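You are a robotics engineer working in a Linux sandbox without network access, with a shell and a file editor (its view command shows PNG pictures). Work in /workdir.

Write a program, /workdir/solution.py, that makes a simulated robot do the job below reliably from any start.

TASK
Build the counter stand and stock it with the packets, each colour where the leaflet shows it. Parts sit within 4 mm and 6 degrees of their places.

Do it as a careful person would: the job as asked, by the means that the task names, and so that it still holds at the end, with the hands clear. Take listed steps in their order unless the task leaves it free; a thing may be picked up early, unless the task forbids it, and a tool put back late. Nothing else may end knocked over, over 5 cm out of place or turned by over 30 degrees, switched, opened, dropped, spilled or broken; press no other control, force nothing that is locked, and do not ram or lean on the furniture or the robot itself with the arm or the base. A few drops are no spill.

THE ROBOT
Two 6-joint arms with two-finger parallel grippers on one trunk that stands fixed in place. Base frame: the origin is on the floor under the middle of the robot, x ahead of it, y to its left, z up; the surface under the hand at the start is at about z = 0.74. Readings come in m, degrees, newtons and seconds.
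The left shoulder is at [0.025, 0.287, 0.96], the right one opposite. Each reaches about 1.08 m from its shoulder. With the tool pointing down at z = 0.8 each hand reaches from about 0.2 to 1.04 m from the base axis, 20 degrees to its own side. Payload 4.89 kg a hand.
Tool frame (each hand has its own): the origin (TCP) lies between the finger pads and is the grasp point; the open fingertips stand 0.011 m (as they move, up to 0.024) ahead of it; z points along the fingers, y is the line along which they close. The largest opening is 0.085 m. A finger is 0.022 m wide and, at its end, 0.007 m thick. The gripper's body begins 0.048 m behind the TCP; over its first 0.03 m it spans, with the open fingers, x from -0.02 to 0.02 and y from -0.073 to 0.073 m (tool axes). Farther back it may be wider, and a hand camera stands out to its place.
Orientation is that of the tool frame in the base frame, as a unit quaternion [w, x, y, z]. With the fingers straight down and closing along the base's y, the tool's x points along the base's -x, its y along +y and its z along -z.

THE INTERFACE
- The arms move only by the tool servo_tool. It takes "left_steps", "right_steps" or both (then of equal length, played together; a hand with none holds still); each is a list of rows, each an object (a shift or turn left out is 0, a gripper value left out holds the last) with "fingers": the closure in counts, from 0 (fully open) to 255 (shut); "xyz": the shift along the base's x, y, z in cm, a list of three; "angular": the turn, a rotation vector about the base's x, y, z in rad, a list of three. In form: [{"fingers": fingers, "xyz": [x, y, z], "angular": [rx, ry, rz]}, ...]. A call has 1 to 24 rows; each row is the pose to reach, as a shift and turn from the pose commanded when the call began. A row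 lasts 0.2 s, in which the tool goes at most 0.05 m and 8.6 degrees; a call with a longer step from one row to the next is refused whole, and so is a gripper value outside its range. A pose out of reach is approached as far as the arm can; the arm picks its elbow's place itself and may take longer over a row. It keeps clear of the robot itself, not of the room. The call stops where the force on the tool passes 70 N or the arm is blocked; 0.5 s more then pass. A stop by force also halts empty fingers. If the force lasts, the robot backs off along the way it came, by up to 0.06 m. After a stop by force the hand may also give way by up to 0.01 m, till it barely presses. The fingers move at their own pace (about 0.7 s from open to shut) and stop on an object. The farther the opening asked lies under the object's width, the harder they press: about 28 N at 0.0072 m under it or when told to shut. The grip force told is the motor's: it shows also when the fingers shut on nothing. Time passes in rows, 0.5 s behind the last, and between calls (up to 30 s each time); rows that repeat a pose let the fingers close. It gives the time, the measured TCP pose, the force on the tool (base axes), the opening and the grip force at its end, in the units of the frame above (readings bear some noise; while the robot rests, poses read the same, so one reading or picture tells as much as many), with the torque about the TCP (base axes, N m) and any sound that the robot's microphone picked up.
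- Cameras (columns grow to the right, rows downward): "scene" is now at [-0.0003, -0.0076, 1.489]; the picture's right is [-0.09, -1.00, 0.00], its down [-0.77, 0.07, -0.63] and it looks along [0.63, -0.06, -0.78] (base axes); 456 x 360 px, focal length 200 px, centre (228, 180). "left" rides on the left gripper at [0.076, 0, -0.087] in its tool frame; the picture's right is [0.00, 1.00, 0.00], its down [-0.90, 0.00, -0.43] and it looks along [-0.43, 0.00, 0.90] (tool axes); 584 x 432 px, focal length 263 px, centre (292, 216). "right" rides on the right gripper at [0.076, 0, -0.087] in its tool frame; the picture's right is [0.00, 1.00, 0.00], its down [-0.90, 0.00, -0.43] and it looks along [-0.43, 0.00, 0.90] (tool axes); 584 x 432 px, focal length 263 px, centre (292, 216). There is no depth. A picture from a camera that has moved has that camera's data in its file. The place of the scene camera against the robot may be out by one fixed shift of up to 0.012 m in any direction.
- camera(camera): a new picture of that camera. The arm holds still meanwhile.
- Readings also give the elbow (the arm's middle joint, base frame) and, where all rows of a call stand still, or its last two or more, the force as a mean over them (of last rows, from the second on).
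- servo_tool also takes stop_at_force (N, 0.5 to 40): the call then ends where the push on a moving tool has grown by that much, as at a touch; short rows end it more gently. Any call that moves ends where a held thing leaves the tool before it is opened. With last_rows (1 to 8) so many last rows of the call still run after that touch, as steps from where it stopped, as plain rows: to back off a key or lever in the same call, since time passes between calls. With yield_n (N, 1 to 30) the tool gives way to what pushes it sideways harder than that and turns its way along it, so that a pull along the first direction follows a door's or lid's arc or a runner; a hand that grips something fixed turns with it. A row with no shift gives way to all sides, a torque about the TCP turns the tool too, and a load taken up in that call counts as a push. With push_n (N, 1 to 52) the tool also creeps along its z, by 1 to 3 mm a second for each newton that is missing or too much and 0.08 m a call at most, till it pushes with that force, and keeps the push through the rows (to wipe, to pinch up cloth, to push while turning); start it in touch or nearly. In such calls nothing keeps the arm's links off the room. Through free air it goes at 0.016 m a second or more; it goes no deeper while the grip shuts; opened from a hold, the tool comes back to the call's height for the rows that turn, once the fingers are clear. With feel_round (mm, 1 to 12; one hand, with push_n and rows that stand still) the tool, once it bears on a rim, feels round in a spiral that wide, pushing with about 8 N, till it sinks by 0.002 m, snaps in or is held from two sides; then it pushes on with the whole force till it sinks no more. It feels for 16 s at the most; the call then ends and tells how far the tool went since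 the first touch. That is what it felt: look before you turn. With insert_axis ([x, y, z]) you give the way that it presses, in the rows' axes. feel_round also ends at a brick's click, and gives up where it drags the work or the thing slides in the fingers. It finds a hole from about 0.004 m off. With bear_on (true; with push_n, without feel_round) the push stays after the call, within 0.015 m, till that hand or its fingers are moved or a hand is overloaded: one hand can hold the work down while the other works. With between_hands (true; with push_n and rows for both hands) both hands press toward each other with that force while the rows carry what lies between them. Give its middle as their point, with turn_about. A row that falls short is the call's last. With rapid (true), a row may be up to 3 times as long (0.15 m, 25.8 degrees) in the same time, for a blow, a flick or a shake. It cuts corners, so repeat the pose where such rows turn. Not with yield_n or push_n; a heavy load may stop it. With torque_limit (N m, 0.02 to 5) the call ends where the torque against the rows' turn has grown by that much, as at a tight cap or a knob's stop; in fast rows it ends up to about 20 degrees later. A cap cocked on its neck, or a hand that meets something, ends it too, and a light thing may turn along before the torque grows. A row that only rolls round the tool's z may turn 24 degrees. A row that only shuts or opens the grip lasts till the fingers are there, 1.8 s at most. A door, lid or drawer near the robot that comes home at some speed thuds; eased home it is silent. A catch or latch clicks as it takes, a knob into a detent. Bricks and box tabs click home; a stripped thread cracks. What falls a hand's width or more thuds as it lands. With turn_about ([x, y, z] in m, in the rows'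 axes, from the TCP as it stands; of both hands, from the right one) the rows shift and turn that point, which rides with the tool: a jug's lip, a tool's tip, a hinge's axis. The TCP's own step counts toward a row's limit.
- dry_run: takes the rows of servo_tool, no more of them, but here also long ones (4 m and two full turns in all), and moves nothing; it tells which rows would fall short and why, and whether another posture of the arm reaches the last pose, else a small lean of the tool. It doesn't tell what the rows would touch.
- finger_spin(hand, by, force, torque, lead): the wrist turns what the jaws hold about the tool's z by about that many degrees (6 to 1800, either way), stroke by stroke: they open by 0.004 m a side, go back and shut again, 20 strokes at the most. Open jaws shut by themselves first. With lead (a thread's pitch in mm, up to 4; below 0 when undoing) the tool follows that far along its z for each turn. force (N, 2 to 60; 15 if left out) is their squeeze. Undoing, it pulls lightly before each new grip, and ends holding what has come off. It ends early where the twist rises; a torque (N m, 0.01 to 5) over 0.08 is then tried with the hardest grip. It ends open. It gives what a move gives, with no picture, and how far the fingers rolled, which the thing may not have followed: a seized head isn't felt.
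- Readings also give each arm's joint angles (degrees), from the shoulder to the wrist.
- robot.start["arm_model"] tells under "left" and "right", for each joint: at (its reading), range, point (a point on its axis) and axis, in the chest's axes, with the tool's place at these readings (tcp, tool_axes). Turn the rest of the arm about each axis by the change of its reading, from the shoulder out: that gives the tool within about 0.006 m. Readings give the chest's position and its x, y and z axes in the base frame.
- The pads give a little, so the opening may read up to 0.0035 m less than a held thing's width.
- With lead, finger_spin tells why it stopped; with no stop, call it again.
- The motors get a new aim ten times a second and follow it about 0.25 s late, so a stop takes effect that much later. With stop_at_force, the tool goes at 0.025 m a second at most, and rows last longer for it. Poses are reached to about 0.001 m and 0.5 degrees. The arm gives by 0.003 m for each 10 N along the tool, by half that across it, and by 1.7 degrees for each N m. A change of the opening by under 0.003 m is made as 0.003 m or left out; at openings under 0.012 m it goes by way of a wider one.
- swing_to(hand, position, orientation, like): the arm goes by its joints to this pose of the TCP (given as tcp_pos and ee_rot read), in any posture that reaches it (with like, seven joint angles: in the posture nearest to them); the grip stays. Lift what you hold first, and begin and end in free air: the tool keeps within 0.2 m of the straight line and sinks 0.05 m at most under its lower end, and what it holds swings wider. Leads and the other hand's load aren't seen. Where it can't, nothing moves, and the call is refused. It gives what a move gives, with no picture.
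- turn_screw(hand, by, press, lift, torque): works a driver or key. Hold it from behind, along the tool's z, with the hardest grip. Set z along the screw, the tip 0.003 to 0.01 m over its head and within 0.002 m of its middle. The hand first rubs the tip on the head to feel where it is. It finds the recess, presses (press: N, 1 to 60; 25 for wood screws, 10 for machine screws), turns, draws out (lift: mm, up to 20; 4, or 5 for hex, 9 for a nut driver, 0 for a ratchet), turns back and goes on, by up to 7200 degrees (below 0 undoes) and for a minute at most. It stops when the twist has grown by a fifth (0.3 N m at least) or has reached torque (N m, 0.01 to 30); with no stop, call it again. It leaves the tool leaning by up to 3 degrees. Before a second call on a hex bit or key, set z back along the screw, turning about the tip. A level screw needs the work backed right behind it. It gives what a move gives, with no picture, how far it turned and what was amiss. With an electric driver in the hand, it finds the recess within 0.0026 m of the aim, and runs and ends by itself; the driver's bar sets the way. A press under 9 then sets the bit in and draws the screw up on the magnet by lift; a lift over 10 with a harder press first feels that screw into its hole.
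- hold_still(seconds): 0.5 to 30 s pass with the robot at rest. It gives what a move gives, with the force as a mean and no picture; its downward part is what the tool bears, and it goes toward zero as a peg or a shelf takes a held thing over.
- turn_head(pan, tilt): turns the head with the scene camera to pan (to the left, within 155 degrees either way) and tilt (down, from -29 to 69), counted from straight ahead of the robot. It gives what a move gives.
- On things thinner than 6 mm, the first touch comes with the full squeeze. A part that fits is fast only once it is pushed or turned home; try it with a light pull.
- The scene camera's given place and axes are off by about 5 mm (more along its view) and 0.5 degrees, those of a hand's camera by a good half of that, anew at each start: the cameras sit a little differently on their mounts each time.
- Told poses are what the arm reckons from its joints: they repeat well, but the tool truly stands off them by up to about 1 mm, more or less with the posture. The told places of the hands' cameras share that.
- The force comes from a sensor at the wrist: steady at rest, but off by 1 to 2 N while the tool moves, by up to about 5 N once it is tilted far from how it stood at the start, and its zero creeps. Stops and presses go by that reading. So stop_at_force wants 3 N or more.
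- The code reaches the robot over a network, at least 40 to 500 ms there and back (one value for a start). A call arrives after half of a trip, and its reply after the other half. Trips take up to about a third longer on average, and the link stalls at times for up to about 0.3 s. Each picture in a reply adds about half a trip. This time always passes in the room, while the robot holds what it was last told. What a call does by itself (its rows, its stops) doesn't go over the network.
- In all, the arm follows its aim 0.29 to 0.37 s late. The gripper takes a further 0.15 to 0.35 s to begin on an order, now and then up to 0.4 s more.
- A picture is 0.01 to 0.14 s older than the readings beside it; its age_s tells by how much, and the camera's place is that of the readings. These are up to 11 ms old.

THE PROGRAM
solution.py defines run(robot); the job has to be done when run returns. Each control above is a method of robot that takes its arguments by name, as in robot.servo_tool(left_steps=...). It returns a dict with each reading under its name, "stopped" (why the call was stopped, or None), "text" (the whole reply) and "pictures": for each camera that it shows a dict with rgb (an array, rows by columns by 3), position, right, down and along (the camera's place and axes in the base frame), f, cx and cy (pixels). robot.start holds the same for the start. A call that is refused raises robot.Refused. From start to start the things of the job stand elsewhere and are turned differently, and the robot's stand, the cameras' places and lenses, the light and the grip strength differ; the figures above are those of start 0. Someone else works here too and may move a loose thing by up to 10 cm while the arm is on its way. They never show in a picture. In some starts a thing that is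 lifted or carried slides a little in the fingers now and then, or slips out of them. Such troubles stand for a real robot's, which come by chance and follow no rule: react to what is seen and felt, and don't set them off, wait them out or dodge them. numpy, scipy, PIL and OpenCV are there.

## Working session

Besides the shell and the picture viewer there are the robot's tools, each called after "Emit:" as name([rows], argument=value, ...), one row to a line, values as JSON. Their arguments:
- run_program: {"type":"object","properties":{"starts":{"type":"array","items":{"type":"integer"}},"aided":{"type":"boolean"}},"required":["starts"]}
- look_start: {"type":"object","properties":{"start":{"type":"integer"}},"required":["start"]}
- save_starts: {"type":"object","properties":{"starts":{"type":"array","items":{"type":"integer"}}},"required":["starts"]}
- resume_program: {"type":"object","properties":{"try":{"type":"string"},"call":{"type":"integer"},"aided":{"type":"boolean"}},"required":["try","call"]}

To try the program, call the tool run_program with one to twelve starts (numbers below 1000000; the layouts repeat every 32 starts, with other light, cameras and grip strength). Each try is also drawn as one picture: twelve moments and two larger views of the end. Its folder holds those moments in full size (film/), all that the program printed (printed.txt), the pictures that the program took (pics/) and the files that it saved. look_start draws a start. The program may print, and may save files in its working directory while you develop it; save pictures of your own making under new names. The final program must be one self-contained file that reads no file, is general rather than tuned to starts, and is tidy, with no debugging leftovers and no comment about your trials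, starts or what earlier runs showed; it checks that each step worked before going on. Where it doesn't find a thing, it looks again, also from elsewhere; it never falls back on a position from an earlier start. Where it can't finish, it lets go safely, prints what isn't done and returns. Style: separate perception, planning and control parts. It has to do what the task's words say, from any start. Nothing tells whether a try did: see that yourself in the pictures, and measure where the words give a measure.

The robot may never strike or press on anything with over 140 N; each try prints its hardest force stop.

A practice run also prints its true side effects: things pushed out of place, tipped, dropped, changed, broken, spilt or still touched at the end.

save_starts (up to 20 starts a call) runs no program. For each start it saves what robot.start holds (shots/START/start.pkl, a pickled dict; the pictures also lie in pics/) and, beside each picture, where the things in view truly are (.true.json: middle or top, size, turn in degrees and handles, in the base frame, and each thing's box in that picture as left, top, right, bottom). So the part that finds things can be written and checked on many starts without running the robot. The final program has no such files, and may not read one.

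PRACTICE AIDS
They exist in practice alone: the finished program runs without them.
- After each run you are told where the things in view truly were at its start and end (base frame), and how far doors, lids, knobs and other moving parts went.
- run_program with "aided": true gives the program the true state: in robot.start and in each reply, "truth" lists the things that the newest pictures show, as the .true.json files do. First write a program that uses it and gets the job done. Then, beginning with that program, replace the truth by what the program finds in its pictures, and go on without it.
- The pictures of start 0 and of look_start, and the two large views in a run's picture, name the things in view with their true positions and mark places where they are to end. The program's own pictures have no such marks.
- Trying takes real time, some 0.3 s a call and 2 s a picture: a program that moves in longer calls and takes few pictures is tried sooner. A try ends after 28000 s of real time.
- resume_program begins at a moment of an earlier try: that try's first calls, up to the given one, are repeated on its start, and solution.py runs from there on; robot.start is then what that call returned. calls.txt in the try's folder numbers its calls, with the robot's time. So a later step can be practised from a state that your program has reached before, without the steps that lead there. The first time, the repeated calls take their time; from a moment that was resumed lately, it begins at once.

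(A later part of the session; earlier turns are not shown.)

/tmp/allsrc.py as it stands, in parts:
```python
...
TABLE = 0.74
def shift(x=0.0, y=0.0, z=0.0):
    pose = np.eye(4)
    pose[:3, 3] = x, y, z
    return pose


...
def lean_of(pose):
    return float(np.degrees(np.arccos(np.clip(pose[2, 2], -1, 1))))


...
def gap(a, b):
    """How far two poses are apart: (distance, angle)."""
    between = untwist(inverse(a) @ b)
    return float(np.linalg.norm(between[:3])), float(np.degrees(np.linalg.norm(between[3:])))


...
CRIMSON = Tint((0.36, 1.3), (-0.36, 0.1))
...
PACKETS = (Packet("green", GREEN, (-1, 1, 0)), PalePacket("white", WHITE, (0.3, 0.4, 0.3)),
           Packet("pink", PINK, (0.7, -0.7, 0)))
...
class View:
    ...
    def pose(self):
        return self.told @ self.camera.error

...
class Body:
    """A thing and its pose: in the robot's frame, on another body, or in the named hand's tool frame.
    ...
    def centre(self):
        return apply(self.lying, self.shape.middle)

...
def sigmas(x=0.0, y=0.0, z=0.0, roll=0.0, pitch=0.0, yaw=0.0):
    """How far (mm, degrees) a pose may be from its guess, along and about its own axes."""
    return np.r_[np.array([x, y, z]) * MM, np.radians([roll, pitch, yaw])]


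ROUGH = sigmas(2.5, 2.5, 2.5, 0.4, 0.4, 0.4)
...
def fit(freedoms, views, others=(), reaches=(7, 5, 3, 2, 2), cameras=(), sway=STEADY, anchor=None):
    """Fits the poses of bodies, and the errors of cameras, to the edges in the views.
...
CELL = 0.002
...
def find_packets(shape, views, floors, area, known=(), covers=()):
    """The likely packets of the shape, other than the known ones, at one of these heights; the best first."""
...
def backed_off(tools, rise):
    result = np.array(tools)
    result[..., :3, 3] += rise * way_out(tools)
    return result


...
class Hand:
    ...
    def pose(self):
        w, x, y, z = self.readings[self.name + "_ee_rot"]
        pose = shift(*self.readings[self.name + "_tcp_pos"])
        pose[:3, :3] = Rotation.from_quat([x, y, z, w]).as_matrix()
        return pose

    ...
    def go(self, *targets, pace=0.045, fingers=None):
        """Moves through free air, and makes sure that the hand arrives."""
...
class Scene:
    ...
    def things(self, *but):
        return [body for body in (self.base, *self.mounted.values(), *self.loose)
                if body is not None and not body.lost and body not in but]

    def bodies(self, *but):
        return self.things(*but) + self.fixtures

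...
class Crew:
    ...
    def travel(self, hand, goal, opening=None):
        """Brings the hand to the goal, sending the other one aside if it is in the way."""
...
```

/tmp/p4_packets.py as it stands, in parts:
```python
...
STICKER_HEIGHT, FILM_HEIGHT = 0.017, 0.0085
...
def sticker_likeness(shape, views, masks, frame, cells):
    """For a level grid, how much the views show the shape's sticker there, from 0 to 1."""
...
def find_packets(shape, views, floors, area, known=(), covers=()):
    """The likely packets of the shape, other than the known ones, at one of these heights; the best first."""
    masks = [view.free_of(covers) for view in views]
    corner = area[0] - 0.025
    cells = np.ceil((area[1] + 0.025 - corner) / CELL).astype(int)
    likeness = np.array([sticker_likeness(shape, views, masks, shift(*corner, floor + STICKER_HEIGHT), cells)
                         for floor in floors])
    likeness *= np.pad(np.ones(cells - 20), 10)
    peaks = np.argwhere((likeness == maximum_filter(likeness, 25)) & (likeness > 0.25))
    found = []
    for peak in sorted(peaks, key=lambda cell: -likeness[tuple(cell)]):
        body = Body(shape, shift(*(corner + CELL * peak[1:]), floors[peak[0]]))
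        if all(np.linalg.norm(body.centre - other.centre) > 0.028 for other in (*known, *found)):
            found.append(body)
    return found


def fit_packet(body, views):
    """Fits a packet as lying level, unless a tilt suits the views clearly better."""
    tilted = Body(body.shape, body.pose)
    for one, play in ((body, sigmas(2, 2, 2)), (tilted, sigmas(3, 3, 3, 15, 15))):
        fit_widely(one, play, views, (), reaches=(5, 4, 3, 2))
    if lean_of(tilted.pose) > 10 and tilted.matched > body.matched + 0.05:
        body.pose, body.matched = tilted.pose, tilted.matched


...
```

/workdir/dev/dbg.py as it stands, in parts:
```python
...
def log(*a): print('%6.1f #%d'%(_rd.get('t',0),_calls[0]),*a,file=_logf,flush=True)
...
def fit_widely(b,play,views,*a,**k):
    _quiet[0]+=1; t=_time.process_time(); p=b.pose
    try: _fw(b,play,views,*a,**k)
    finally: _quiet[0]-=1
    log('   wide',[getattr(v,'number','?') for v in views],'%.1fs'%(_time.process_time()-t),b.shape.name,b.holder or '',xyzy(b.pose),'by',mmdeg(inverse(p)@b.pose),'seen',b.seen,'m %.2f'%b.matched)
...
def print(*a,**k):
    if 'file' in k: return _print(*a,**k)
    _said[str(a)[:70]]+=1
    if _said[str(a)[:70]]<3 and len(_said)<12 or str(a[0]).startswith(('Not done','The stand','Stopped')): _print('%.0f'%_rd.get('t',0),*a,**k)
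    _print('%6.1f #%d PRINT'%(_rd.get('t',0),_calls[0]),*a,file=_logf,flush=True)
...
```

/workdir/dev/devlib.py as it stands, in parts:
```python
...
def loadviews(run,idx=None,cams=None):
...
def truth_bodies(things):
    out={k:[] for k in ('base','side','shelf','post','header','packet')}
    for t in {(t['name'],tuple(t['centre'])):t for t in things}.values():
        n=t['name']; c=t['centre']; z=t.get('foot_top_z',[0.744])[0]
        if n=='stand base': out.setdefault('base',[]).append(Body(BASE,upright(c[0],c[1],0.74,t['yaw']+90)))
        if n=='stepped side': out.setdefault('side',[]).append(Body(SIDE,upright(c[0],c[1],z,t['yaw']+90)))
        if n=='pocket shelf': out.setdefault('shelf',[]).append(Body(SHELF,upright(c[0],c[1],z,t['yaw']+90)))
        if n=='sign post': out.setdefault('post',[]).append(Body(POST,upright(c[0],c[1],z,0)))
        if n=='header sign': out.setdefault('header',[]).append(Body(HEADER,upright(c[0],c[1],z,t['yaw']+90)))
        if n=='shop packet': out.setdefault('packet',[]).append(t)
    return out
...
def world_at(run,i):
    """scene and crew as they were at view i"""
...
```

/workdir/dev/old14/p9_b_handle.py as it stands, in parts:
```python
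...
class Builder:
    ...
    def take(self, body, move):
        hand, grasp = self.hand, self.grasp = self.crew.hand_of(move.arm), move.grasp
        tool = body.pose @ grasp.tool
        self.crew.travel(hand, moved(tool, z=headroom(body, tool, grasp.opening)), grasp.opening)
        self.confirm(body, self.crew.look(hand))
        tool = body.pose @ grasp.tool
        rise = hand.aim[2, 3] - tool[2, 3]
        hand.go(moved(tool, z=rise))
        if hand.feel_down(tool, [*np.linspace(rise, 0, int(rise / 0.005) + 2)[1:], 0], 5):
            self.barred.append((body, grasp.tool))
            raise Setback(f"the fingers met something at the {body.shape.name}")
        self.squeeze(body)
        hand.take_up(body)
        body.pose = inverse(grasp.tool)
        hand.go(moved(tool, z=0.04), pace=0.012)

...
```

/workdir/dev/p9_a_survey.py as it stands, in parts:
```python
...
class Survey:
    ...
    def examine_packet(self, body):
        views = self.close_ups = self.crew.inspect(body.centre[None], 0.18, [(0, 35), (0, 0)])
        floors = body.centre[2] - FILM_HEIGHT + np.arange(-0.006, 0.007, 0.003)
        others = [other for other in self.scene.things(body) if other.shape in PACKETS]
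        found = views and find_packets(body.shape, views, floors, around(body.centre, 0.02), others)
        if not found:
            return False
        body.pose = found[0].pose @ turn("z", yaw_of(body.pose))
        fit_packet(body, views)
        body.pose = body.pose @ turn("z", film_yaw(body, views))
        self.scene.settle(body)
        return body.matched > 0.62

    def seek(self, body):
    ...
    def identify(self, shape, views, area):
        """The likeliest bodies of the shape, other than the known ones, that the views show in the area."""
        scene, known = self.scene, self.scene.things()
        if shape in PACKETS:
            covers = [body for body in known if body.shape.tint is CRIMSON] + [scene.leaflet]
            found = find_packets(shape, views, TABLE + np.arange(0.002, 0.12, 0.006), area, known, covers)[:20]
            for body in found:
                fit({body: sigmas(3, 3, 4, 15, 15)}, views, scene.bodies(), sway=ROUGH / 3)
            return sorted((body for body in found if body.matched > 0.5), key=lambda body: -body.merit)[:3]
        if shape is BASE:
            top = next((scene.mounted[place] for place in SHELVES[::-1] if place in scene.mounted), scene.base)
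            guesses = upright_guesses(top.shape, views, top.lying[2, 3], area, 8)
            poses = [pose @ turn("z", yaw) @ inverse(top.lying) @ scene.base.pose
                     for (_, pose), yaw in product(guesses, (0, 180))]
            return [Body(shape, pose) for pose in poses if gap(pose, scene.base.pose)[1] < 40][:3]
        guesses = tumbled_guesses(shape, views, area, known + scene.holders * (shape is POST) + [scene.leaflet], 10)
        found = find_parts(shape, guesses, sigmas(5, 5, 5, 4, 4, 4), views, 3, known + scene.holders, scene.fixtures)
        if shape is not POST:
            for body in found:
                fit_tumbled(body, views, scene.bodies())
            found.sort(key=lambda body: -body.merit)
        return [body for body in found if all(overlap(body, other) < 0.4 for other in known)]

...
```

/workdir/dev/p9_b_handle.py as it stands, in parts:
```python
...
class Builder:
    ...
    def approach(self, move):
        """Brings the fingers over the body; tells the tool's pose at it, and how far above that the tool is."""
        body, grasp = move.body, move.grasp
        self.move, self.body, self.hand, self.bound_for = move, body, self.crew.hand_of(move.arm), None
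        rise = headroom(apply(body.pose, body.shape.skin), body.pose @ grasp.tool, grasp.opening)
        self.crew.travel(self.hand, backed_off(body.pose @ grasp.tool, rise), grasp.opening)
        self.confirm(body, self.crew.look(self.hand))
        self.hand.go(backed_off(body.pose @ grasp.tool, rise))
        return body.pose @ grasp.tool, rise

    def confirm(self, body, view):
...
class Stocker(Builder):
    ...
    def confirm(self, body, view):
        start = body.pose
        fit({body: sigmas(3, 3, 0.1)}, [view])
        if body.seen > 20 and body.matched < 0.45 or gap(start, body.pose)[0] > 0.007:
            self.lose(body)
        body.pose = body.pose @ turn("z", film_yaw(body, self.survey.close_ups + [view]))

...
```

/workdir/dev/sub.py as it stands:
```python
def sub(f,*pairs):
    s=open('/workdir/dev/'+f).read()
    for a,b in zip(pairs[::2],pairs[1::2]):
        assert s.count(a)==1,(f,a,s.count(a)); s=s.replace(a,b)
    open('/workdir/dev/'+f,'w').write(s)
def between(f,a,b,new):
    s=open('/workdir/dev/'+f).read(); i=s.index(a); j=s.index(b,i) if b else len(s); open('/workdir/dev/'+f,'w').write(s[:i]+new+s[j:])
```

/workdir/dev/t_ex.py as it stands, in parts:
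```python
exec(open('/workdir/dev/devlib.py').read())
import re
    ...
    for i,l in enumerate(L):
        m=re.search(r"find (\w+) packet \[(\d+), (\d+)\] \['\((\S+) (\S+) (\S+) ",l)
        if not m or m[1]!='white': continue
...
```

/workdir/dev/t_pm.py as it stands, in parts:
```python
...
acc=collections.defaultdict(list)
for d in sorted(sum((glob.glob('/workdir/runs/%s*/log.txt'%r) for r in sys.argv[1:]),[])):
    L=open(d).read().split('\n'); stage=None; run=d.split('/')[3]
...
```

```bash
cd /workdir/dev; mkdir -p bak25; cp p*.py dbg.py bak25/; cat > /tmp/ed.py <<'E'
exec(open('/workdir/dev/sub.py').read())
sub('p4_packets.py',
'''        body = Body(shape, shift(*(corner + CELL * peak[1:]), floors[peak[0]]))
''','''        body = Body(shape, shift(*(corner + CELL * peak[1:]), floors[peak[0]]), matched=likeness[tuple(peak)])
''')
E
python3 /tmp/ed.py; cat > t_ex2.py <<'E'
exec(open('/workdir/dev/devlib.py').read())
import re
rows=[]
names={p.name.split()[0]:p for p in PACKETS}
for d in sorted(sum((glob.glob('/workdir/runs/%s*/log.txt'%p) for p in sys.argv[1:]),[])):
    run=d.split('/')[3].replace('_start',':'); L=open(d).read().split('\n')
    for i,l in enumerate(L):
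        m=re.search(r"find (\w+) packet \[(\d+), (\d+)\] \['\((\S+) (\S+) (\S+) ",l)
        if not m: continue
        try: V,_=loadviews(run,[int(m[2]),int(m[3])])
        except Exception: continue
        vs=list(V.values()); sh=names[m[1]]
        if len(vs)<2: continue
        p=shift(*[float(m[k])/1000 for k in (4,5,6)])
        b=Body(sh,p); t=Body(sh,p)
        corner=b.centre[:2]-.03; lk=sticker_likeness(sh,vs,[v.free for v in vs],shift(*corner,b.pose[2,3]+STICKER_HEIGHT),(31,31))[12:19,12:19].max()
        fit_widely(b,sigmas(2,2,2),vs,(),reaches=(5,4,3,2))
        fit_widely(t,sigmas(3,3,3,15,15),vs,(),reaches=(5,4,3,2))
        T=[q for v in vs for q in v.truth or [] if q['name']=='shop packet']
        err=min([np.linalg.norm(b.centre-q['centre']) for q in T] or [1])*1000
        rows.append((round(b.matched+float(lk),2),m[1],round(b.matched,2),round(float(lk),2),'tilt',round(t.matched,2),round(lean_of(t.pose)),'err',round(err),run,m[2],'z',m[6]))
pickle.dump(rows,open('/tmp/ex2.pkl','wb'))
R=sorted(rows); print(len(R))
for r in R[:60]: print(*r)
print('tilted:')
for r in R[60:]:
    if r[6]>10 and r[5]>r[2]+.05: print(*r)
E
time python3 t_ex2.py 026 027 028 029 030 031
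```

```text
163
0.46 white 0.18 0.27 tilt 0.59 83 err 127 031:405 206 z 829.4
0.58 white 0.25 0.33 tilt 0.27 3 err 124 031:405 191 z 776.2
0.64 white 0.34 0.31 tilt 0.51 42 err 35 031:405 181 z 779.4
0.65 white 0.26 0.39 tilt 0.68 79 err 48 031:405 152 z 737.9
0.66 white 0.23 0.43 tilt 0.62 83 err 128 031:405 166 z 844.5
0.72 white 0.33 0.39 tilt 0.31 15 err 53 031:405 208 z 787.1
0.75 white 0.31 0.44 tilt 0.54 76 err 34 031:405 136 z 798.8
0.83 white 0.45 0.39 tilt 0.49 3 err 73 031:405 387 z 771.7
0.91 white 0.31 0.6 tilt 0.65 79 err 41 031:405 158 z 732.0
0.91 white 0.33 0.59 tilt 0.69 79 err 45 031:405 155 z 728.7
0.94 white 0.4 0.53 tilt 0.43 6 err 36 031:405 357 z 785.0
0.94 white 0.42 0.52 tilt 0.41 8 err 36 031:405 375 z 786.4
0.96 white 0.4 0.56 tilt 0.44 6 err 37 031:405 373 z 784.1
0.96 white 0.42 0.55 tilt 0.44 9 err 38 031:405 347 z 789.8
1.01 white 0.43 0.58 tilt 0.5 10 err 37 031:405 321 z 787.0
1.2 white 0.49 0.72 tilt 0.56 5 err 1 031:405 150 z 745.8
1.22 white 0.49 0.73 tilt 0.57 5 err 1 031:405 329 z 745.3
1.24 white 0.48 0.75 tilt 0.57 5 err 1 031:405 304 z 744.5
1.24 white 0.5 0.74 tilt 0.54 6 err 1 031:405 385 z 743.7
1.26 white 0.51 0.75 tilt 0.56 5 err 1 031:405 355 z 743.6
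1.26 white 0.52 0.74 tilt 0.55 5 err 1 031:405 204 z 742.1
1.27 white 0.49 0.78 tilt 0.55 5 err 1 031:405 319 z 745.2
1.3 white 0.51 0.78 tilt 0.55 4 err 1 031:405 134 z 745.1
1.34 white 0.53 0.81 tilt 0.58 4 err 1 031:405 128 z 746.7
1.35 white 0.56 0.79 tilt 0.62 6 err 1 031:405 345 z 743.0
1.4 white 0.57 0.83 tilt 0.63 4 err 1 031:405 90 z 746.7
1.42 white 0.57 0.85 tilt 0.63 4 err 1 031:405 164 z 745.3
1.42 white 0.58 0.84 tilt 0.63 5 err 1 031:405 179 z 745.6
1.42 white 0.59 0.83 tilt 0.62 5 err 1 031:405 189 z 743.0
1.45 white 0.59 0.86 tilt 0.62 5 err 1 031:405 371 z 745.6
1.49 white 0.66 0.83 tilt 0.68 4 err 2 031:405 96 z 743.2
1.52 white 0.63 0.89 tilt 0.66 3 err 1 031:405 214 z 746.7
1.55 white 0.65 0.9 tilt 0.67 5 err 1 031:405 401 z 748.1
1.61 white 0.67 0.94 tilt 0.73 5 err 1 026:136 146 z 746.7
1.61 white 0.69 0.92 tilt 0.72 5 err 1 026:156 138 z 746.7
1.62 white 0.67 0.95 tilt 0.75 5 err 1 026:146 122 z 746.7
1.62 white 0.68 0.94 tilt 0.74 3 err 1 031:401 142 z 746.7
1.62 white 0.69 0.93 tilt 0.73 5 err 1 031:404 138 z 746.7
1.63 white 0.71 0.92 tilt 0.73 4 err 2 031:404 122 z 746.7
1.64 white 0.69 0.95 tilt 0.75 4 err 1 026:136 130 z 743.7
1.64 white 0.73 0.92 tilt 0.77 4 err 1 031:406 90 z 746.7
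1.65 white 0.71 0.94 tilt 0.75 4 err 1 026:156 122 z 743.7
1.65 white 0.72 0.93 tilt 0.66 8 err 1 031:401 158 z 746.7
1.66 white 0.74 0.92 tilt 0.77 5 err 1 026:139 122 z 746.7
1.66 white 0.75 0.92 tilt 0.73 5 err 1 026:139 144 z 743.7
1.66 white 0.77 0.88 tilt 0.78 2 err 1 031:405 220 z 743.0
1.66 white 0.79 0.88 tilt 0.42 1 err 2 031:405 284 z 746.0
1.68 white 0.73 0.95 tilt 0.72 3 err 1 026:136 98 z 746.7
1.68 white 0.75 0.93 tilt 0.79 4 err 1 026:149 124 z 743.7
1.68 white 0.75 0.93 tilt 0.81 3 err 1 031:400 140 z 746.7
1.68 white 0.76 0.91 tilt 0.8 2 err 1 031:402 143 z 746.7
1.68 white 0.76 0.92 tilt 0.8 4 err 1 031:406 122 z 746.7
1.69 white 0.73 0.95 tilt 0.74 3 err 1 031:401 110 z 746.7
1.69 white 0.75 0.94 tilt 0.76 3 err 1 031:404 90 z 743.7
1.69 white 0.79 0.9 tilt 0.48 2 err 1 031:405 232 z 746.0
1.69 white 0.79 0.9 tilt 0.81 2 err 2 031:405 226 z 746.0
1.7 white 0.76 0.93 tilt 0.74 2 err 1 026:149 143 z 746.7
1.7 white 0.77 0.92 tilt 0.83 4 err 1 031:403 122 z 746.7
1.71 white 0.77 0.94 tilt 0.78 4 err 1 031:407 122 z 743.7
1.71 white 0.79 0.92 tilt 0.8 3 err 1 031:407 138 z 743.7
tilted:
real	0m47.387s
user	0m46.739s
sys	0m0.710s
```

```bash
cd /workdir/dev; ls -d ../runs/0[12]*_start* | sed 's/.*runs.//' | tr '\n' ' '; time python3 t_ex2.py 020 021 022 023 024 025 | awk 'NR<=22 || /tilted/ || NR>61'
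```

```text
010_start14 011_start14 012_start35 012_start40 012_start41 012_start49 012_start54 012_start60 013_start14 013_start33 014_start64 014_start65 014_start66 014_start67 014_start68 014_start69 014_start70 014_start71 014_start72 014_start73 015_start72 016_start72 017_start72 018_start74 018_start75 018_start76 018_start77 018_start78 018_start79 018_start80 018_start81 019_start80 020_start72 020_start75 020_start82 020_start85 020_start89 020_start92 021_start100 021_start75 021_start82 021_start85 021_start96 021_start97 021_start98 021_start99 022_start101 022_start102 022_start103 022_start104 025_start104 025_start105 025_start106 025_start107 025_start108 025_start109 026_start136 026_start139 026_start146 026_start149 026_start156 027_start106 027_start107 027_start108 027_start110 027_start111 027_start112 028_start160 028_start161 028_start162 028_start163 028_start164 028_start165 029_start160 029_start161 029_start162 029_start163 029_start164 128
0.37 white 0.23 0.14 tilt 0.62 97 err 88 021:96 227 z 814.0
0.42 white 0.25 0.18 tilt 0.61 105 err 59 021:85 263 z 832.0
0.43 green 0.18 0.24 tilt 0.51 35 err 81 021:85 307 z 823.0
0.43 green 0.18 0.24 tilt 0.53 59 err 81 021:85 296 z 823.0
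0.43 green 0.19 0.24 tilt 0.49 35 err 82 021:85 459 z 823.0
0.43 green 0.2 0.23 tilt 0.4 31 err 83 021:85 274 z 826.0
0.43 green 0.2 0.23 tilt 0.48 34 err 81 021:85 202 z 823.0
0.44 green 0.19 0.24 tilt 0.5 35 err 81 021:85 191 z 823.0
0.44 green 0.2 0.23 tilt 0.5 36 err 84 021:85 362 z 826.0
0.45 green 0.19 0.25 tilt 0.49 35 err 81 021:85 404 z 823.0
0.45 green 0.2 0.24 tilt 0.4 43 err 81 021:85 180 z 823.0
0.45 green 0.2 0.25 tilt 0.44 33 err 81 021:85 285 z 823.0
0.45 green 0.2 0.25 tilt 0.47 35 err 80 021:85 520 z 823.0
0.45 green 0.2 0.25 tilt 0.51 35 err 81 021:85 542 z 823.0
0.45 green 0.2 0.25 tilt 0.52 34 err 81 021:85 415 z 823.0
0.45 green 0.2 0.25 tilt 0.52 35 err 81 021:85 318 z 823.0
0.45 green 0.2 0.25 tilt 0.69 55 err 83 021:85 531 z 826.0
0.45 green 0.21 0.24 tilt 0.5 35 err 83 021:85 481 z 826.0
0.46 green 0.21 0.25 tilt 0.44 34 err 81 021:85 351 z 823.0
0.46 green 0.21 0.25 tilt 0.45 34 err 81 021:85 437 z 823.0
0.46 green 0.21 0.25 tilt 0.49 35 err 80 021:85 470 z 823.0
tilted:
real	0m43.398s
user	0m42.943s
sys	0m0.524s
```

```bash
cd /workdir/dev; cat > /tmp/ed.py <<'E'
exec(open('/workdir/dev/sub.py').read())
sub('p4_packets.py',
'''    """The likely packets of the shape, other than the known ones, at one of these heights; the best first."""
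''','''    """The likely packets of the shape, other than the known ones, at one of these heights; the best first.

    Each is left with its sticker's likeness as the share that matched.
    """
''',
'''    """Fits a packet as lying level, unless a tilt suits the views clearly better."""
''','''    """Fits a packet as lying level, unless a tilt as on a rim suits the views clearly better."""
''',
'''    if lean_of(tilted.pose) > 10 and tilted.matched > body.matched + 0.05:
''','''    if 10 < lean_of(tilted.pose) < 35 and tilted.matched > max(body.matched + 0.05, 0.62):
''')
sub('p9_a_survey.py',
'''        return body.matched > 0.62
''','''        return body.matched + found[0].matched > 1.1
''')
sub('p9_b_handle.py',
'''        self.hand.go(backed_off(body.pose @ grasp.tool, rise))
        return body.pose @ grasp.tool, rise
''','''        tool = body.pose @ grasp.tool
        if gap(tool, self.hand.aim)[1] > 8:
            self.crew.travel(self.hand, backed_off(tool, rise))
        self.hand.go(backed_off(tool, rise))
        return tool, rise
''')
E
python3 /tmp/ed.py; grep -n "SEEK\|IDENTIFY" ../runs/031_start405/log.txt | head -30; cat t_seek.py; grep -c "film yaw" ../runs/031_start40[0-4]/log.txt; grep -h -A1 "fit \[[0-9]*\] " ../runs/031_start40[0-467]/log.txt | grep -c packet; grep -h "film yaw" ../runs/031_start40[0-467]/log.txt ../runs/026*/log.txt | awk 'NR%2==0{print $NF}' | sort -n | uniq -c | tr '\n' ';'
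```

```text
621: 609.0 #253 SEEK white packet
632: 633.2 #262 IDENTIFY white packet  
930: 845.6 #364 SEEK white packet
941: 869.5 #373 IDENTIFY white packet  
1027: 936.1 #405 IDENTIFY white packet  
1139:1038.2 #432 SEEK white packet
1148:1058.3 #440 IDENTIFY white packet  
1228:1121.8 #470 IDENTIFY white packet  
1303:1181.9 #484 SEEK white packet
1312:1199.9 #492 IDENTIFY white packet  
1396:1264.4 #522 IDENTIFY white packet  
1784:1778.9 #663 SEEK green packet
1793:1795.2 #671 IDENTIFY green packet  
1821:1837.7 #691 IDENTIFY green packet  
2142:2150.2 #817 SEEK white packet
2153:2175.9 #826 IDENTIFY white packet  
2235:2248.2 #857 IDENTIFY white packet  
2311:2304.9 #870 SEEK white packet
2320:2323.4 #878 IDENTIFY white packet  
2399:2392.1 #910 IDENTIFY white packet  
2475:2443.2 #923 SEEK white packet
2484:2461.5 #931 IDENTIFY white packet  
2571:2535.6 #964 IDENTIFY white packet  
2674:2617.9 #987 SEEK white packet
2683:2637.8 #995 IDENTIFY white packet  
2765:2708.2 #1027 IDENTIFY white packet  
exec(open('/workdir/dev/devlib.py').read())
import re
def cases(pat,what='post'):
    for d in sorted(glob.glob('/workdir/runs/%s/log.txt'%pat)):
        run=d.split('/')[3].replace('_start',':'); L=open(d).read().split('\n'); seen=set()
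        for i,l in enumerate(L):
            m=re.search(r'find %s \[([\d, ]+)\]'%what,l)
            if m and any('SEEK' in x for x in L[max(0,i-20):i]) and len(m[1].split(','))<=4: yield run,eval(m[1]+',')
            if run.startswith('029') and 'DROP' in l:
                idx=[int(x.split('view')[1].split()[0]) for x in L[i:] if ' view ' in x][:4]; yield run,idx
TN={'post':'sign post','side':'stepped side','shelf':'pocket shelf','header':'header sign'}
if __name__=='__main__':
  what=sys.argv[1]; shape={'post':POST,'side':SIDE,'shelf':SHELF,'header':HEADER}[what]; ims=[]
  for pat in sys.argv[2:]:
    done=set()
    for run,idx in cases(pat,what):
        scene,crew,v=world_at(run,idx[-1]); V,_=loadviews(run,idx); views=list(V.values())
        T={tuple(t['centre']):t for v in views for t in v.truth or [] if t['name']==TN[what]}
        known=[b for b in scene.things() if b.shape is shape]
        T=[t for t in T.values() if all(np.linalg.norm(b.centre-t['centre'])>.012 for b in known)]
        key=(run,str([t['centre'] for t in T]),len(scene.mounted))
        if key in done: continue
        done.add(key)
        c=np.array(T[-1]['centre']) if T else scene.base.centre
        t0=time.time(); F=Survey(crew).identify(shape,views,np.clip(around(c+[.04,.03,0],.27),*scene.area))
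        print(run,idx[0],len(scene.mounted),[(t['centre'],t['tilt']) for t in T],'->',[('%.0f'%(1000*min([np.linalg.norm(b.centre-t['centre']) for t in T] or [9])),'%.2f'%b.matched) for b in F],'%.1fs'%(time.time()-t0),flush=True)
../runs/031_start400/log.txt:18
../runs/031_start401/log.txt:18
../runs/031_start402/log.txt:20
../runs/031_start403/log.txt:18
../runs/031_start404/log.txt:18
127
      1 -5.0;      3 -2.0;      2 -1.0;     90 0.0;      9 1.0;      7 2.0;      1 3.0;      1 4.0;
```

```bash
cd /workdir/dev; cat > t_idp.py <<'E'
exec(open('/workdir/dev/devlib.py').read())
import re
names={p.name.split()[0]:p for p in PACKETS}
for d in sorted(sum((glob.glob('/workdir/runs/%s*/log.txt'%p) for p in sys.argv[2:]),[])):
    run=d.split('/')[3].replace('_start',':'); L=open(d).read().split('\n'); n=0
    for i,l in enumerate(L):
        m=re.search(r"find (\w+) packet \[([\d, ]+)\]",l)
        if not m or 'IDENTIFY' not in L[i-1]: continue
        n+=1
        if n>int(sys.argv[1]): break
        idx=eval(m[2]+','); sh=names[m[1]]
        scene,crew,v=world_at(run,idx[-1]); V,_=loadviews(run,idx); views=list(V.values())
        known=scene.things(); covers=[b for b in known if b.shape.tint is CRIMSON]+[scene.leaflet]
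        F=find_packets(sh,views,TABLE+np.arange(.002,.12,.006),scene.area,known,covers)[:20]
        T=[t for v in views for t in v.truth or [] if t['name']=='shop packet']
        out=[]
        for b in F:
            lk=b.matched; fit({b:sigmas(3,3,4,15,15)},views,scene.bodies(),sway=ROUGH/3)
            out.append((round(lk+b.matched,2),'l%.2f m%.2f n%d t%.0f e%.0f'%(lk,b.matched,b.seen,lean_of(b.pose),1000*min([np.linalg.norm(b.centre-t['centre']) for t in T] or [9]))))
        print(run,idx[0],len(idx),m[1],[o[1] for o in sorted(out)[::-1][:5]],flush=True)
E
time python3 t_idp.py 4 031_start405 027 025 030
```

```text
031:405 92 4 white ['l0.89 m0.67 n18 t10 e315', 'l0.89 m0.57 n7 t17 e271', 'l0.96 m0.46 n134 t12 e156', 'l0.45 m0.92 n49 t14 e313', 'l0.72 m0.61 n416 t11 e2']
031:405 130 4 white ['l0.70 m0.88 n42 t10 e364', 'l0.65 m0.91 n11 t5 e108', 'l0.93 m0.45 n416 t12 e98', 'l0.74 m0.58 n416 t13 e1', 'l0.68 m0.61 n23 t14 e328']
031:405 130 14 white ['l0.78 m0.63 n1040 t8 e1', 'l0.74 m0.53 n784 t9 e103', 'l0.64 m0.49 n789 t8 e38', 'l0.65 m0.44 n156 t20 e144', 'l0.63 m0.45 n324 t16 e60']
031:405 160 4 white ['l0.75 m1.00 n1 t5 e88', 'l0.79 m0.92 n12 t19 e278', 'l0.80 m0.90 n58 t9 e288', 'l0.77 m0.90 n61 t6 e249', 'l0.70 m0.96 n27 t19 e137']
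real	0m47.661s
user	0m48.496s
sys	0m0.683s
```

```bash
cd /workdir/dev; cat > /tmp/ed.py <<'E'
exec(open('/workdir/dev/sub.py').read())
sub('p9_a_survey.py',
'''            for body in found:
                fit({body: sigmas(3, 3, 4, 15, 15)}, views, scene.bodies(), sway=ROUGH / 3)
''','''            for body in found:
                likeness = body.matched
                fit({body: sigmas(3, 3, 4, 15, 15)}, views, scene.bodies(), sway=ROUGH / 3)
                body.matched = (body.matched + likeness) / 2
''')
sub('p9_b_handle.py','body.matched < 0.45 or gap(start','body.matched < 0.4 or gap(start')
E
python3 /tmp/ed.py; ./mk.sh e_drop.py
```

```text
(no output)
```

Emit:
run_program(starts=[111,113,405,410,411,412], aided=true)

```text
start 111: the program ran to its end; ended at 2006 s after 1020 calls; force stops 0; side effects: none; picture: runs/032_start111/film.png
truly, at the start (base frame, m): stand base middle [0.663, -0.027, 0.761], turned -90.0 degrees; stepped side middle [0.618, 0.423, 0.791], turned -89.0 degrees; pocket shelf middle [0.679, 0.3, 0.751], turned 1.0 degrees; sign post middle [0.768, 0.425, 0.81], turned -89.0 degrees; stepped side middle [0.618, 0.383, 0.791], turned -89.0 degrees; pocket shelf middle [0.68, 0.197, 0.751], turned 1.0 degrees; sign post middle [0.768, 0.385, 0.81], turned -89.0 degrees; header sign middle [0.805, -0.315, 0.774], turned -90.0 degrees; shop packet middle [0.479, -0.445, 0.751], turned -40.0 degrees; shop packet middle [0.715, -0.22, 0.753], turned 1.0 degrees; shop packet middle [0.382, -0.316, 0.749], turned 132.0 degrees; shop packet middle [0.647, -0.4, 0.753], turned -95.0 degrees; shop packet middle [0.468, -0.22, 0.749], turned -4.0 degrees; shop packet middle [0.647, -0.315, 0.753],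 turned -85.0 degrees; shop packet middle [0.729, -0.4, 0.753], turned -95.0 degrees; shop packet middle [0.621, -0.229, 0.753], turned -1.0 degrees
truly, at the end (base frame, m): stand base middle [0.663, -0.027, 0.761], turned -90.0 degrees; stepped side middle [0.686, 0.09, 0.79], turned -90.0 degrees; pocket shelf middle [0.726, -0.027, 0.831], turned -90.0 degrees; sign post middle [0.783, 0.059, 0.82], turned -89.0 degrees; stepped side middle [0.688, -0.144, 0.79], turned -89.0 degrees; pocket shelf middle [0.648, -0.028, 0.796], turned 90.0 degrees; sign post middle [0.784, -0.111, 0.82], turned -37.0 degrees; header sign middle [0.782, -0.026, 0.899], turned -89.0 degrees; shop packet middle [0.649, -0.027, 0.802], turned -4.0 degrees; shop packet middle [0.726, -0.095, 0.837], turned -90.0 degrees; shop packet middle [0.57, -0.1, 0.763], turned 93.0 degrees; shop packet middle [0.647, 0.045, 0.802], turned -91.0 degrees; shop packet middle [0.565, 0.039, 0.763], turned 1.0 degrees; shop packet middle [0.726, -0.025, 0.837], turned -89.0 degrees; shop packet middle [0.567, -0.027, 0.763], turned -90.0 degrees; shop packet middle [0.647, -0.097, 0.802], turned 1.0 degrees
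146 left side: the side slipped out of the left hand
285 left side: the side slipped out of the left hand
420 lower shelf: the shelf slipped out of the left hand
869 green packet at the front centre: the green packet slipped out of the right hand
1012 pink packet at the middle centre: the fingers met something at the pink packet
1158 white packet at the middle left: the white packet slipped out of the right hand
1294 green packet at the back left: the green packet was not found
1363 green packet at the back left: the green packet was not found
2006 Not done: green packet at the back left

start 113: the program ran to its end; ended at 2543 s after 1275 calls; force stops 0; side effects: none; picture: runs/032_start113/film.png
truly, at the start (base frame, m): stand base middle [0.714, -0.015, 0.761], turned -90.0 degrees; stepped side middle [0.66, 0.437, 0.791], turned -90.0 degrees; pocket shelf middle [0.72, 0.313, 0.751], turned 0.0 degrees; stepped side middle [0.66, 0.397, 0.791], turned -90.0 degrees; pocket shelf middle [0.72, 0.21, 0.751], turned 0.0 degrees; sign post middle [0.81, 0.397, 0.81], turned -90.0 degrees; header sign middle [0.855, -0.315, 0.774], turned -90.0 degrees; shop packet middle [0.608, -0.483, 0.75], turned 103.0 degrees; shop packet middle [0.779, -0.23, 0.753], turned -90.0 degrees; shop packet middle [0.454, -0.371, 0.749], turned 69.0 degrees; shop packet middle [0.707, -0.413, 0.753], turned 179.0 degrees; shop packet middle [0.615, -0.23, 0.753], turned -90.0 degrees; shop packet middle [0.697, -0.315, 0.753], turned -85.0 degrees; shop packet middle [0.794, -0.415, 0.753], turned -20.0 degrees; shop packet middle [0.697, -0.23, 0.753], turned -90.0 degrees; shop packet middle [0.779, -0.315, 0.753], turned -85.0 degrees
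truly, at the end (base frame, m): stand base middle [0.715, -0.016, 0.761], turned -90.0 degrees; stepped side middle [0.739, 0.101, 0.79], turned -91.0 degrees; pocket shelf middle [0.777, -0.017, 0.831], turned -91.0 degrees; sign post middle [0.835, 0.069, 0.82], turned 17.0 degrees; stepped side middle [0.737, -0.133, 0.79], turned -90.0 degrees; pocket shelf middle [0.699, -0.016, 0.796], turned 89.0 degrees; sign post middle [0.834, -0.102, 0.82], turned -111.0 degrees; header sign middle [0.834, -0.016, 0.899], turned -91.0 degrees; shop packet middle [0.62, 0.054, 0.763], turned 175.0 degrees; shop packet middle [0.776, -0.085, 0.837], turned -89.0 degrees; shop packet middle [0.622, -0.086, 0.763], turned 89.0 degrees; shop packet middle [0.728, -0.226, 0.753], turned -92.0 degrees; shop packet middle [0.694, -0.006, 0.806], turned -152.0 degrees; shop packet middle [0.775, -0.015, 0.837], turned -90.0 degrees; shop packet middle [0.776, 0.054, 0.837], turned -87.0 degrees; shop packet middle [0.698, -0.084, 0.802], turned -92.0 degrees
298 right post: the post slipped out of the left hand
424 left post: the post slipped out of the left hand
771 pink packet at the middle centre: the pink packet slipped out of the right hand
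898 pink packet at the middle centre: it met something above its pocket
915 pink packet at the middle centre: it met something above its pocket
1074 white packet at the middle left: the white packet slipped out of the right hand
1176 white packet at the middle left: the fingers missed the white packet
1215 white packet at the middle left: the white packet is not where it was
1359 pink packet at the middle centre: the pink packet was not found
1430 pink packet at the middle centre: the pink packet was not found
1579 white packet at the middle left: the white packet is not where it was
1909 white packet at the middle left: the fingers missed the white packet
2354 white packet at the middle left: the white packet was not found
2543 Not done: pink packet at the middle centre, white packet at the middle left

start 405: the program ran to its end; ended at 2465 s after 963 calls; force stops 0; side effects: none; picture: runs/032_start405/film.png
truly, at the start (base frame, m): stand base middle [0.655, -0.115, 0.761], turned -90.0 degrees; stepped side middle [0.665, 0.343, 0.791], turned -94.0 degrees; pocket shelf middle [0.716, 0.215, 0.751], turned -4.0 degrees; sign post middle [0.815, 0.332, 0.81], turned -94.0 degrees; stepped side middle [0.663, 0.303, 0.791], turned -94.0 degrees; pocket shelf middle [0.709, 0.112, 0.751], turned -4.0 degrees; sign post middle [0.812, 0.292, 0.81], turned -94.0 degrees; header sign middle [0.805, -0.415, 0.774], turned -90.0 degrees; shop packet middle [0.548, -0.514, 0.753], turned -83.0 degrees; shop packet middle [0.741, -0.314, 0.753], turned -36.0 degrees; shop packet middle [0.565, -0.415, 0.753], turned -85.0 degrees; shop packet middle [0.647, -0.5, 0.753], turned -95.0 degrees; shop packet middle [0.427, -0.329, 0.749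], turned 82.0 degrees; shop packet middle [0.647, -0.415, 0.753], turned -85.0 degrees; shop packet middle [0.754, -0.5, 0.753], turned 88.0 degrees; shop packet middle [0.647, -0.33, 0.753], turned -90.0 degrees
truly, at the end (base frame, m): stand base middle [0.655, -0.115, 0.761], turned -90.0 degrees; stepped side middle [0.678, 0.002, 0.79], turned -90.0 degrees; pocket shelf middle [0.717, -0.116, 0.831], turned -90.0 degrees; sign post middle [0.775, -0.03, 0.82], turned -96.0 degrees; stepped side middle [0.678, -0.232, 0.79], turned -90.0 degrees; pocket shelf middle [0.639, -0.115, 0.796], turned -90.0 degrees; sign post middle [0.775, -0.2, 0.82], turned -156.0 degrees; header sign middle [0.775, -0.115, 0.899], turned -90.0 degrees; shop packet middle [0.611, -0.126, 0.769], turned -4.0 degrees; shop packet middle [0.716, -0.046, 0.837], turned -89.0 degrees; shop packet middle [0.561, -0.183, 0.763], turned -90.0 degrees; shop packet middle [0.64, -0.182, 0.802], turned -90.0 degrees; shop packet middle [0.64, -0.114, 0.802], turned -1.0 degrees; shop packet middle [0.717, -0.113, 0.837], turned -91.0 degrees; shop packet middle [0.561, -0.114, 0.763], turned 92.0 degrees; shop packet middle [0.637, -0.042, 0.802], turned -90.0 degrees
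248 lower shelf: the shelf slipped out of the left hand
417 upper shelf: the shelf slipped out of the left hand
1001 pink packet at the middle centre: the pink packet slipped out of the right hand
1221 pink packet at the front left: the pink packet slipped out of the right hand
1394 pink packet at the front left: the pink packet was not found
1590 pink packet at the front left: the pink packet was not found
2465 Not done: pink packet at the front left

start 410: the program ran to its end; ended at 1443 s after 646 calls; force stops 0; side effects: none; picture: runs/032_start410/film.png
truly, at the start (base frame, m): stand base middle [0.705, -0.015, 0.761], turned -90.0 degrees; stepped side middle [0.711, 0.441, 0.791], turned -96.0 degrees; pocket shelf middle [0.758, 0.311, 0.751], turned -6.0 degrees; sign post middle [0.86, 0.425, 0.81], turned -96.0 degrees; stepped side middle [0.707, 0.401, 0.791], turned -96.0 degrees; pocket shelf middle [0.747, 0.209, 0.751], turned -6.0 degrees; sign post middle [0.856, 0.386, 0.81], turned -96.0 degrees; header sign middle [0.84, -0.314, 0.774], turned -89.0 degrees; shop packet middle [0.601, -0.402, 0.753], turned -94.0 degrees; shop packet middle [0.762, -0.23, 0.753], turned -89.0 degrees; shop packet middle [0.6, -0.317, 0.753], turned -84.0 degrees; shop packet middle [0.679, -0.421, 0.753], turned 178.0 degrees; shop packet middle [0.513, -0.255, 0.75], turned -70.0 degrees; shop packet middle [0.682, -0.316, 0.753], turned -84.0 degrees; shop packet middle [0.765, -0.4, 0.753], turned -94.0 degrees; shop packet middle [0.68, -0.231, 0.753], turned -89.0 degrees
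truly, at the end (base frame, m): stand base middle [0.705, -0.015, 0.761], turned -90.0 degrees; stepped side middle [0.729, 0.102, 0.79], turned -90.0 degrees; pocket shelf middle [0.767, -0.014, 0.831], turned -90.0 degrees; sign post middle [0.825, 0.07, 0.82], turned -106.0 degrees; stepped side middle [0.729, -0.132, 0.79], turned -90.0 degrees; pocket shelf middle [0.69, -0.015, 0.796], turned -90.0 degrees; sign post middle [0.825, -0.1, 0.82], turned -97.0 degrees; header sign middle [0.826, -0.015, 0.899], turned -90.0 degrees; shop packet middle [0.689, -0.014, 0.802], turned -90.0 degrees; shop packet middle [0.768, -0.086, 0.837], turned -87.0 degrees; shop packet middle [0.612, -0.087, 0.763], turned -2.0 degrees; shop packet middle [0.691, 0.057, 0.802], turned -90.0 degrees; shop packet middle [0.61, 0.058, 0.763], turned -90.0 degrees; shop packet middle [0.766, -0.014, 0.837], turned -88.0 degrees; shop packet middle [0.767, 0.055, 0.837], turned -90.0 degrees; shop packet middle [0.689, -0.084, 0.802], turned -91.0 degrees
162 left side: the side slipped out of the left hand
336 lower shelf: the shelf slipped out of the left hand
848 pink packet at the front right: the pink packet slipped out of the right hand
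1218 pink packet at the front left: the pink packet slipped out of the right hand
1442 The stand is built and stocked.

start 411: the program ran to its end; ended at 2159 s after 1022 calls; force stops 0; side effects: none; picture: runs/032_start411/film.png
truly, at the start (base frame, m): stand base middle [0.655, -0.115, 0.761], turned -90.0 degrees; stepped side middle [0.616, 0.337, 0.791], turned -90.0 degrees; pocket shelf middle [0.675, 0.213, 0.751], turned 0.0 degrees; sign post middle [0.766, 0.336, 0.81], turned -90.0 degrees; stepped side middle [0.615, 0.297, 0.791], turned -90.0 degrees; pocket shelf middle [0.674, 0.11, 0.751], turned 0.0 degrees; sign post middle [0.765, 0.296, 0.81], turned -90.0 degrees; header sign middle [0.805, -0.415, 0.774], turned -90.0 degrees; shop packet middle [0.459, -0.323, 0.749], turned -136.0 degrees; shop packet middle [0.729, -0.33, 0.753], turned -90.0 degrees; shop packet middle [0.565, -0.415, 0.753], turned -85.0 degrees; shop packet middle [0.647, -0.5, 0.753], turned -95.0 degrees; shop packet middle [0.565, -0.33, 0.753], turned -90.0 degrees; shop packet middle [0.647, -0.415, 0.753], turned -85.0 degrees; shop packet middle [0.749, -0.507, 0.753], turned -79.0 degrees; shop packet middle [0.647, -0.33, 0.753], turned -90.0 degrees
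truly, at the end (base frame, m): stand base middle [0.655, -0.115, 0.761], turned -90.0 degrees; stepped side middle [0.678, 0.002, 0.79], turned -90.0 degrees; pocket shelf middle [0.717, -0.115, 0.831], turned -90.0 degrees; sign post middle [0.775, -0.03, 0.82], turned -91.0 degrees; stepped side middle [0.678, -0.232, 0.79], turned -90.0 degrees; pocket shelf middle [0.639, -0.115, 0.796], turned -90.0 degrees; sign post middle [0.775, -0.2, 0.82], turned -151.0 degrees; header sign middle [0.775, -0.115, 0.899], turned -91.0 degrees; shop packet middle [0.399, -0.098, 0.749], turned -72.0 degrees; shop packet middle [0.716, -0.182, 0.837], turned -90.0 degrees; shop packet middle [0.56, -0.182, 0.763], turned -90.0 degrees; shop packet middle [0.638, -0.042, 0.802], turned -91.0 degrees; shop packet middle [0.637, -0.119, 0.802], turned -91.0 degrees; shop packet middle [0.639, -0.182, 0.802], turned -91.0 degrees; shop packet middle [0.714, -0.044, 0.837], turned 2.0 degrees; shop packet middle [0.717, -0.114, 0.837], turned -90.0 degrees
148 left side: the side slipped out of the left hand
300 lower shelf: the shelf slipped out of the right hand
390 lower shelf: the shelf slipped out of the right hand
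526 upper shelf: the shelf is not where it was
974 pink packet at the middle centre: the pink packet slipped out of the right hand
1127 pink packet at the front left: the pink packet slipped out of the right hand
1265 pink packet at the front left: the pink packet was not found
1429 pink packet at the front left: the pink packet was not found
2159 Not done: pink packet at the front left

start 412: the program ran to its end; ended at 1666 s after 850 calls; force stops 0; side effects: none; picture: runs/032_start412/film.png
truly, at the start (base frame, m): stand base middle [0.755, -0.215, 0.761], turned -90.0 degrees; stepped side middle [0.709, 0.237, 0.791], turned -88.0 degrees; pocket shelf middle [0.773, 0.115, 0.751], turned 2.0 degrees; sign post middle [0.859, 0.242, 0.81], turned -88.0 degrees; stepped side middle [0.711, 0.197, 0.791], turned -88.0 degrees; pocket shelf middle [0.777, 0.012, 0.751], turned 2.0 degrees; sign post middle [0.861, 0.202, 0.81], turned -88.0 degrees; header sign middle [0.905, -0.515, 0.774], turned -90.0 degrees; shop packet middle [0.665, -0.6, 0.753], turned -95.0 degrees; shop packet middle [0.852, -0.412, 0.753], turned -174.0 degrees; shop packet middle [0.562, -0.553, 0.749], turned -175.0 degrees; shop packet middle [0.747, -0.6, 0.753], turned -95.0 degrees; shop packet middle [0.665, -0.43, 0.753], turned -90.0 degrees; shop packet middle [0.747, -0.515, 0.753], turned -85.0 degrees; shop packet middle [0.829, -0.6, 0.753], turned -95.0 degrees; shop packet middle [0.747, -0.43, 0.753], turned -90.0 degrees
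truly, at the end (base frame, m): stand base middle [0.753, -0.215, 0.761], turned -91.0 degrees; stepped side middle [0.778, -0.098, 0.79], turned -91.0 degrees; pocket shelf middle [0.816, -0.215, 0.831], turned 89.0 degrees; sign post middle [0.874, -0.131, 0.82], turned -89.0 degrees; stepped side middle [0.776, -0.332, 0.79], turned -91.0 degrees; pocket shelf middle [0.738, -0.215, 0.796], turned -91.0 degrees; sign post middle [0.872, -0.302, 0.82], turned -118.0 degrees; header sign middle [0.873, -0.216, 0.899], turned -91.0 degrees; shop packet middle [0.738, -0.213, 0.802], turned -90.0 degrees; shop packet middle [0.816, -0.147, 0.837], turned 93.0 degrees; shop packet middle [0.662, -0.282, 0.763], turned 180.0 degrees; shop packet middle [0.739, -0.148, 0.802], turned -92.0 degrees; shop packet middle [0.66, -0.147, 0.763], turned -91.0 degrees; shop packet middle [0.814, -0.213, 0.837], turned -90.0 degrees; shop packet middle [0.657, -0.212, 0.763], turned -91.0 degrees; shop packet middle [0.737, -0.286, 0.802], turned 179.0 degrees
261 upper shelf: the shelf slipped out of the right hand
350 upper shelf: the shelf slipped out of the right hand
622 header: the header slipped out of the right hand
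750 header: the header is not where it was
991 header: no grip brings the header to its place
1207 white packet at the middle right: the white packet slipped out of the right hand
1360 green packet at the front centre: the green packet slipped out of the right hand
1666 The stand is built and stocked.
```

```bash
cd /workdir/dev; for s in 111 113 405 411; do echo == $s; grep -n "DROP\|PRINT\|SEEK" ../runs/032_start$s/log.txt | grep packet | head -14 | cut -c1-130; done; cat tr.py
```

```text
== 111
1072: 863.4 #463 DROP green packet
1077: 868.6 #463 PRINT green packet at the front centre: the green packet slipped out of the right hand
1082: 869.7 #464 SEEK green packet
1231:1011.5 #539 PRINT pink packet at the middle centre: the fingers met something at the pink packet
1454:1154.4 #629 DROP white packet
1459:1157.5 #629 PRINT white packet at the middle left: the white packet slipped out of the right hand
1464:1158.7 #630 SEEK white packet
1588:1241.7 #676 SEEK green packet
1635:1294.5 #709 PRINT green packet at the back left: the green packet was not found
1643:1319.3 #710 SEEK green packet
1680:1363.2 #738 PRINT green packet at the back left: the green packet was not found
1688:1389.3 #739 SEEK green packet
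1733:1437.5 #771 PRINT green packet at the back left: the green packet was not found
1759:1483.8 #782 SEEK green packet
== 113
1001: 765.9 #418 DROP pink packet
1006: 771.0 #418 PRINT pink packet at the middle centre: the pink packet slipped out of the right hand
1011: 772.1 #419 SEEK pink packet
1116: 898.1 #476 PRINT pink packet at the middle centre: it met something above its pocket
1156: 914.7 #487 PRINT pink packet at the middle centre: it met something above its pocket
1367:1068.3 #574 DROP white packet
1372:1074.1 #574 PRINT white packet at the middle left: the white packet slipped out of the right hand
1377:1077.5 #575 SEEK white packet
1471:1133.7 #605 SEEK white packet
1547:1175.9 #625 PRINT white packet at the middle left: the fingers missed the white packet
1563:1187.7 #631 SEEK white packet
1631:1215.4 #645 PRINT white packet at the middle left: the white packet is not where it was
1636:1216.8 #646 SEEK white packet
1787:1309.2 #696 SEEK pink packet
== 405
1012: 994.5 #418 DROP pink packet
1017:1000.7 #418 PRINT pink packet at the middle centre: the pink packet slipped out of the right hand
1022:1002.3 #419 SEEK pink packet
1247:1214.6 #515 DROP pink packet
1252:1221.0 #515 PRINT pink packet at the front left: the pink packet slipped out of the right hand
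1257:1222.6 #516 SEEK pink packet
1314:1332.0 #554 SEEK pink packet
1349:1393.6 #582 PRINT pink packet at the front left: the pink packet was not found
1354:1420.7 #583 SEEK pink packet
1409:1528.0 #621 SEEK pink packet
1446:1589.7 #649 PRINT pink packet at the front left: the pink packet was not found
1451:1617.7 #650 SEEK pink packet
1629:1820.2 #736 SEEK pink packet
1668:1885.5 #765 PRINT pink packet at the front left: the pink packet was not found
== 411
1143: 970.0 #487 DROP pink packet
1148: 973.9 #487 PRINT pink packet at the middle centre: the pink packet slipped out of the right hand
1153: 975.1 #488 SEEK pink packet
1350:1122.0 #573 DROP pink packet
1355:1126.7 #573 PRINT pink packet at the front left: the pink packet slipped out of the right hand
1360:1127.9 #574 SEEK pink packet
1418:1217.5 #612 SEEK pink packet
1455:1265.2 #640 PRINT pink packet at the front left: the pink packet was not found
1460:1291.1 #641 SEEK pink packet
1516:1381.1 #679 SEEK pink packet
1555:1429.1 #707 PRINT pink packet at the front left: the pink packet was not found
1560:1455.3 #708 SEEK pink packet
1736:1626.1 #795 SEEK pink packet
1777:1676.8 #824 PRINT pink packet at the front left: the pink packet was not found
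# tr.py run:start word first last : truth of things whose name has the word, printed when it changes
import pickle,glob,sys,os
run,word,a,b=sys.argv[1],sys.argv[2],int(sys.argv[3]),int(sys.argv[4])
d='/workdir/runs/%s_start%s'%tuple(run.split(':')); seen=set()
for f in sorted(glob.glob(d+'/v[0-9][0-9][0-9]_*.pkl')):
    i=int(os.path.basename(f)[1:4])
    if a<=i<=b:
        q=pickle.load(open(f,'rb')); T=q['truth']; T=T['things'] if isinstance(T,dict) else T
        for t in T or ():
            k=(t['name'],tuple(round(c/.002) for c in t['centre']))
            if any(w in t['name'] for w in word.split(',')) and k not in seen:
                seen.add(k); print(i,'%.0f'%q['t'],t['name'],t['centre'],t.get('yaw'),t.get('size'),t.get('foot_top_z'))
```

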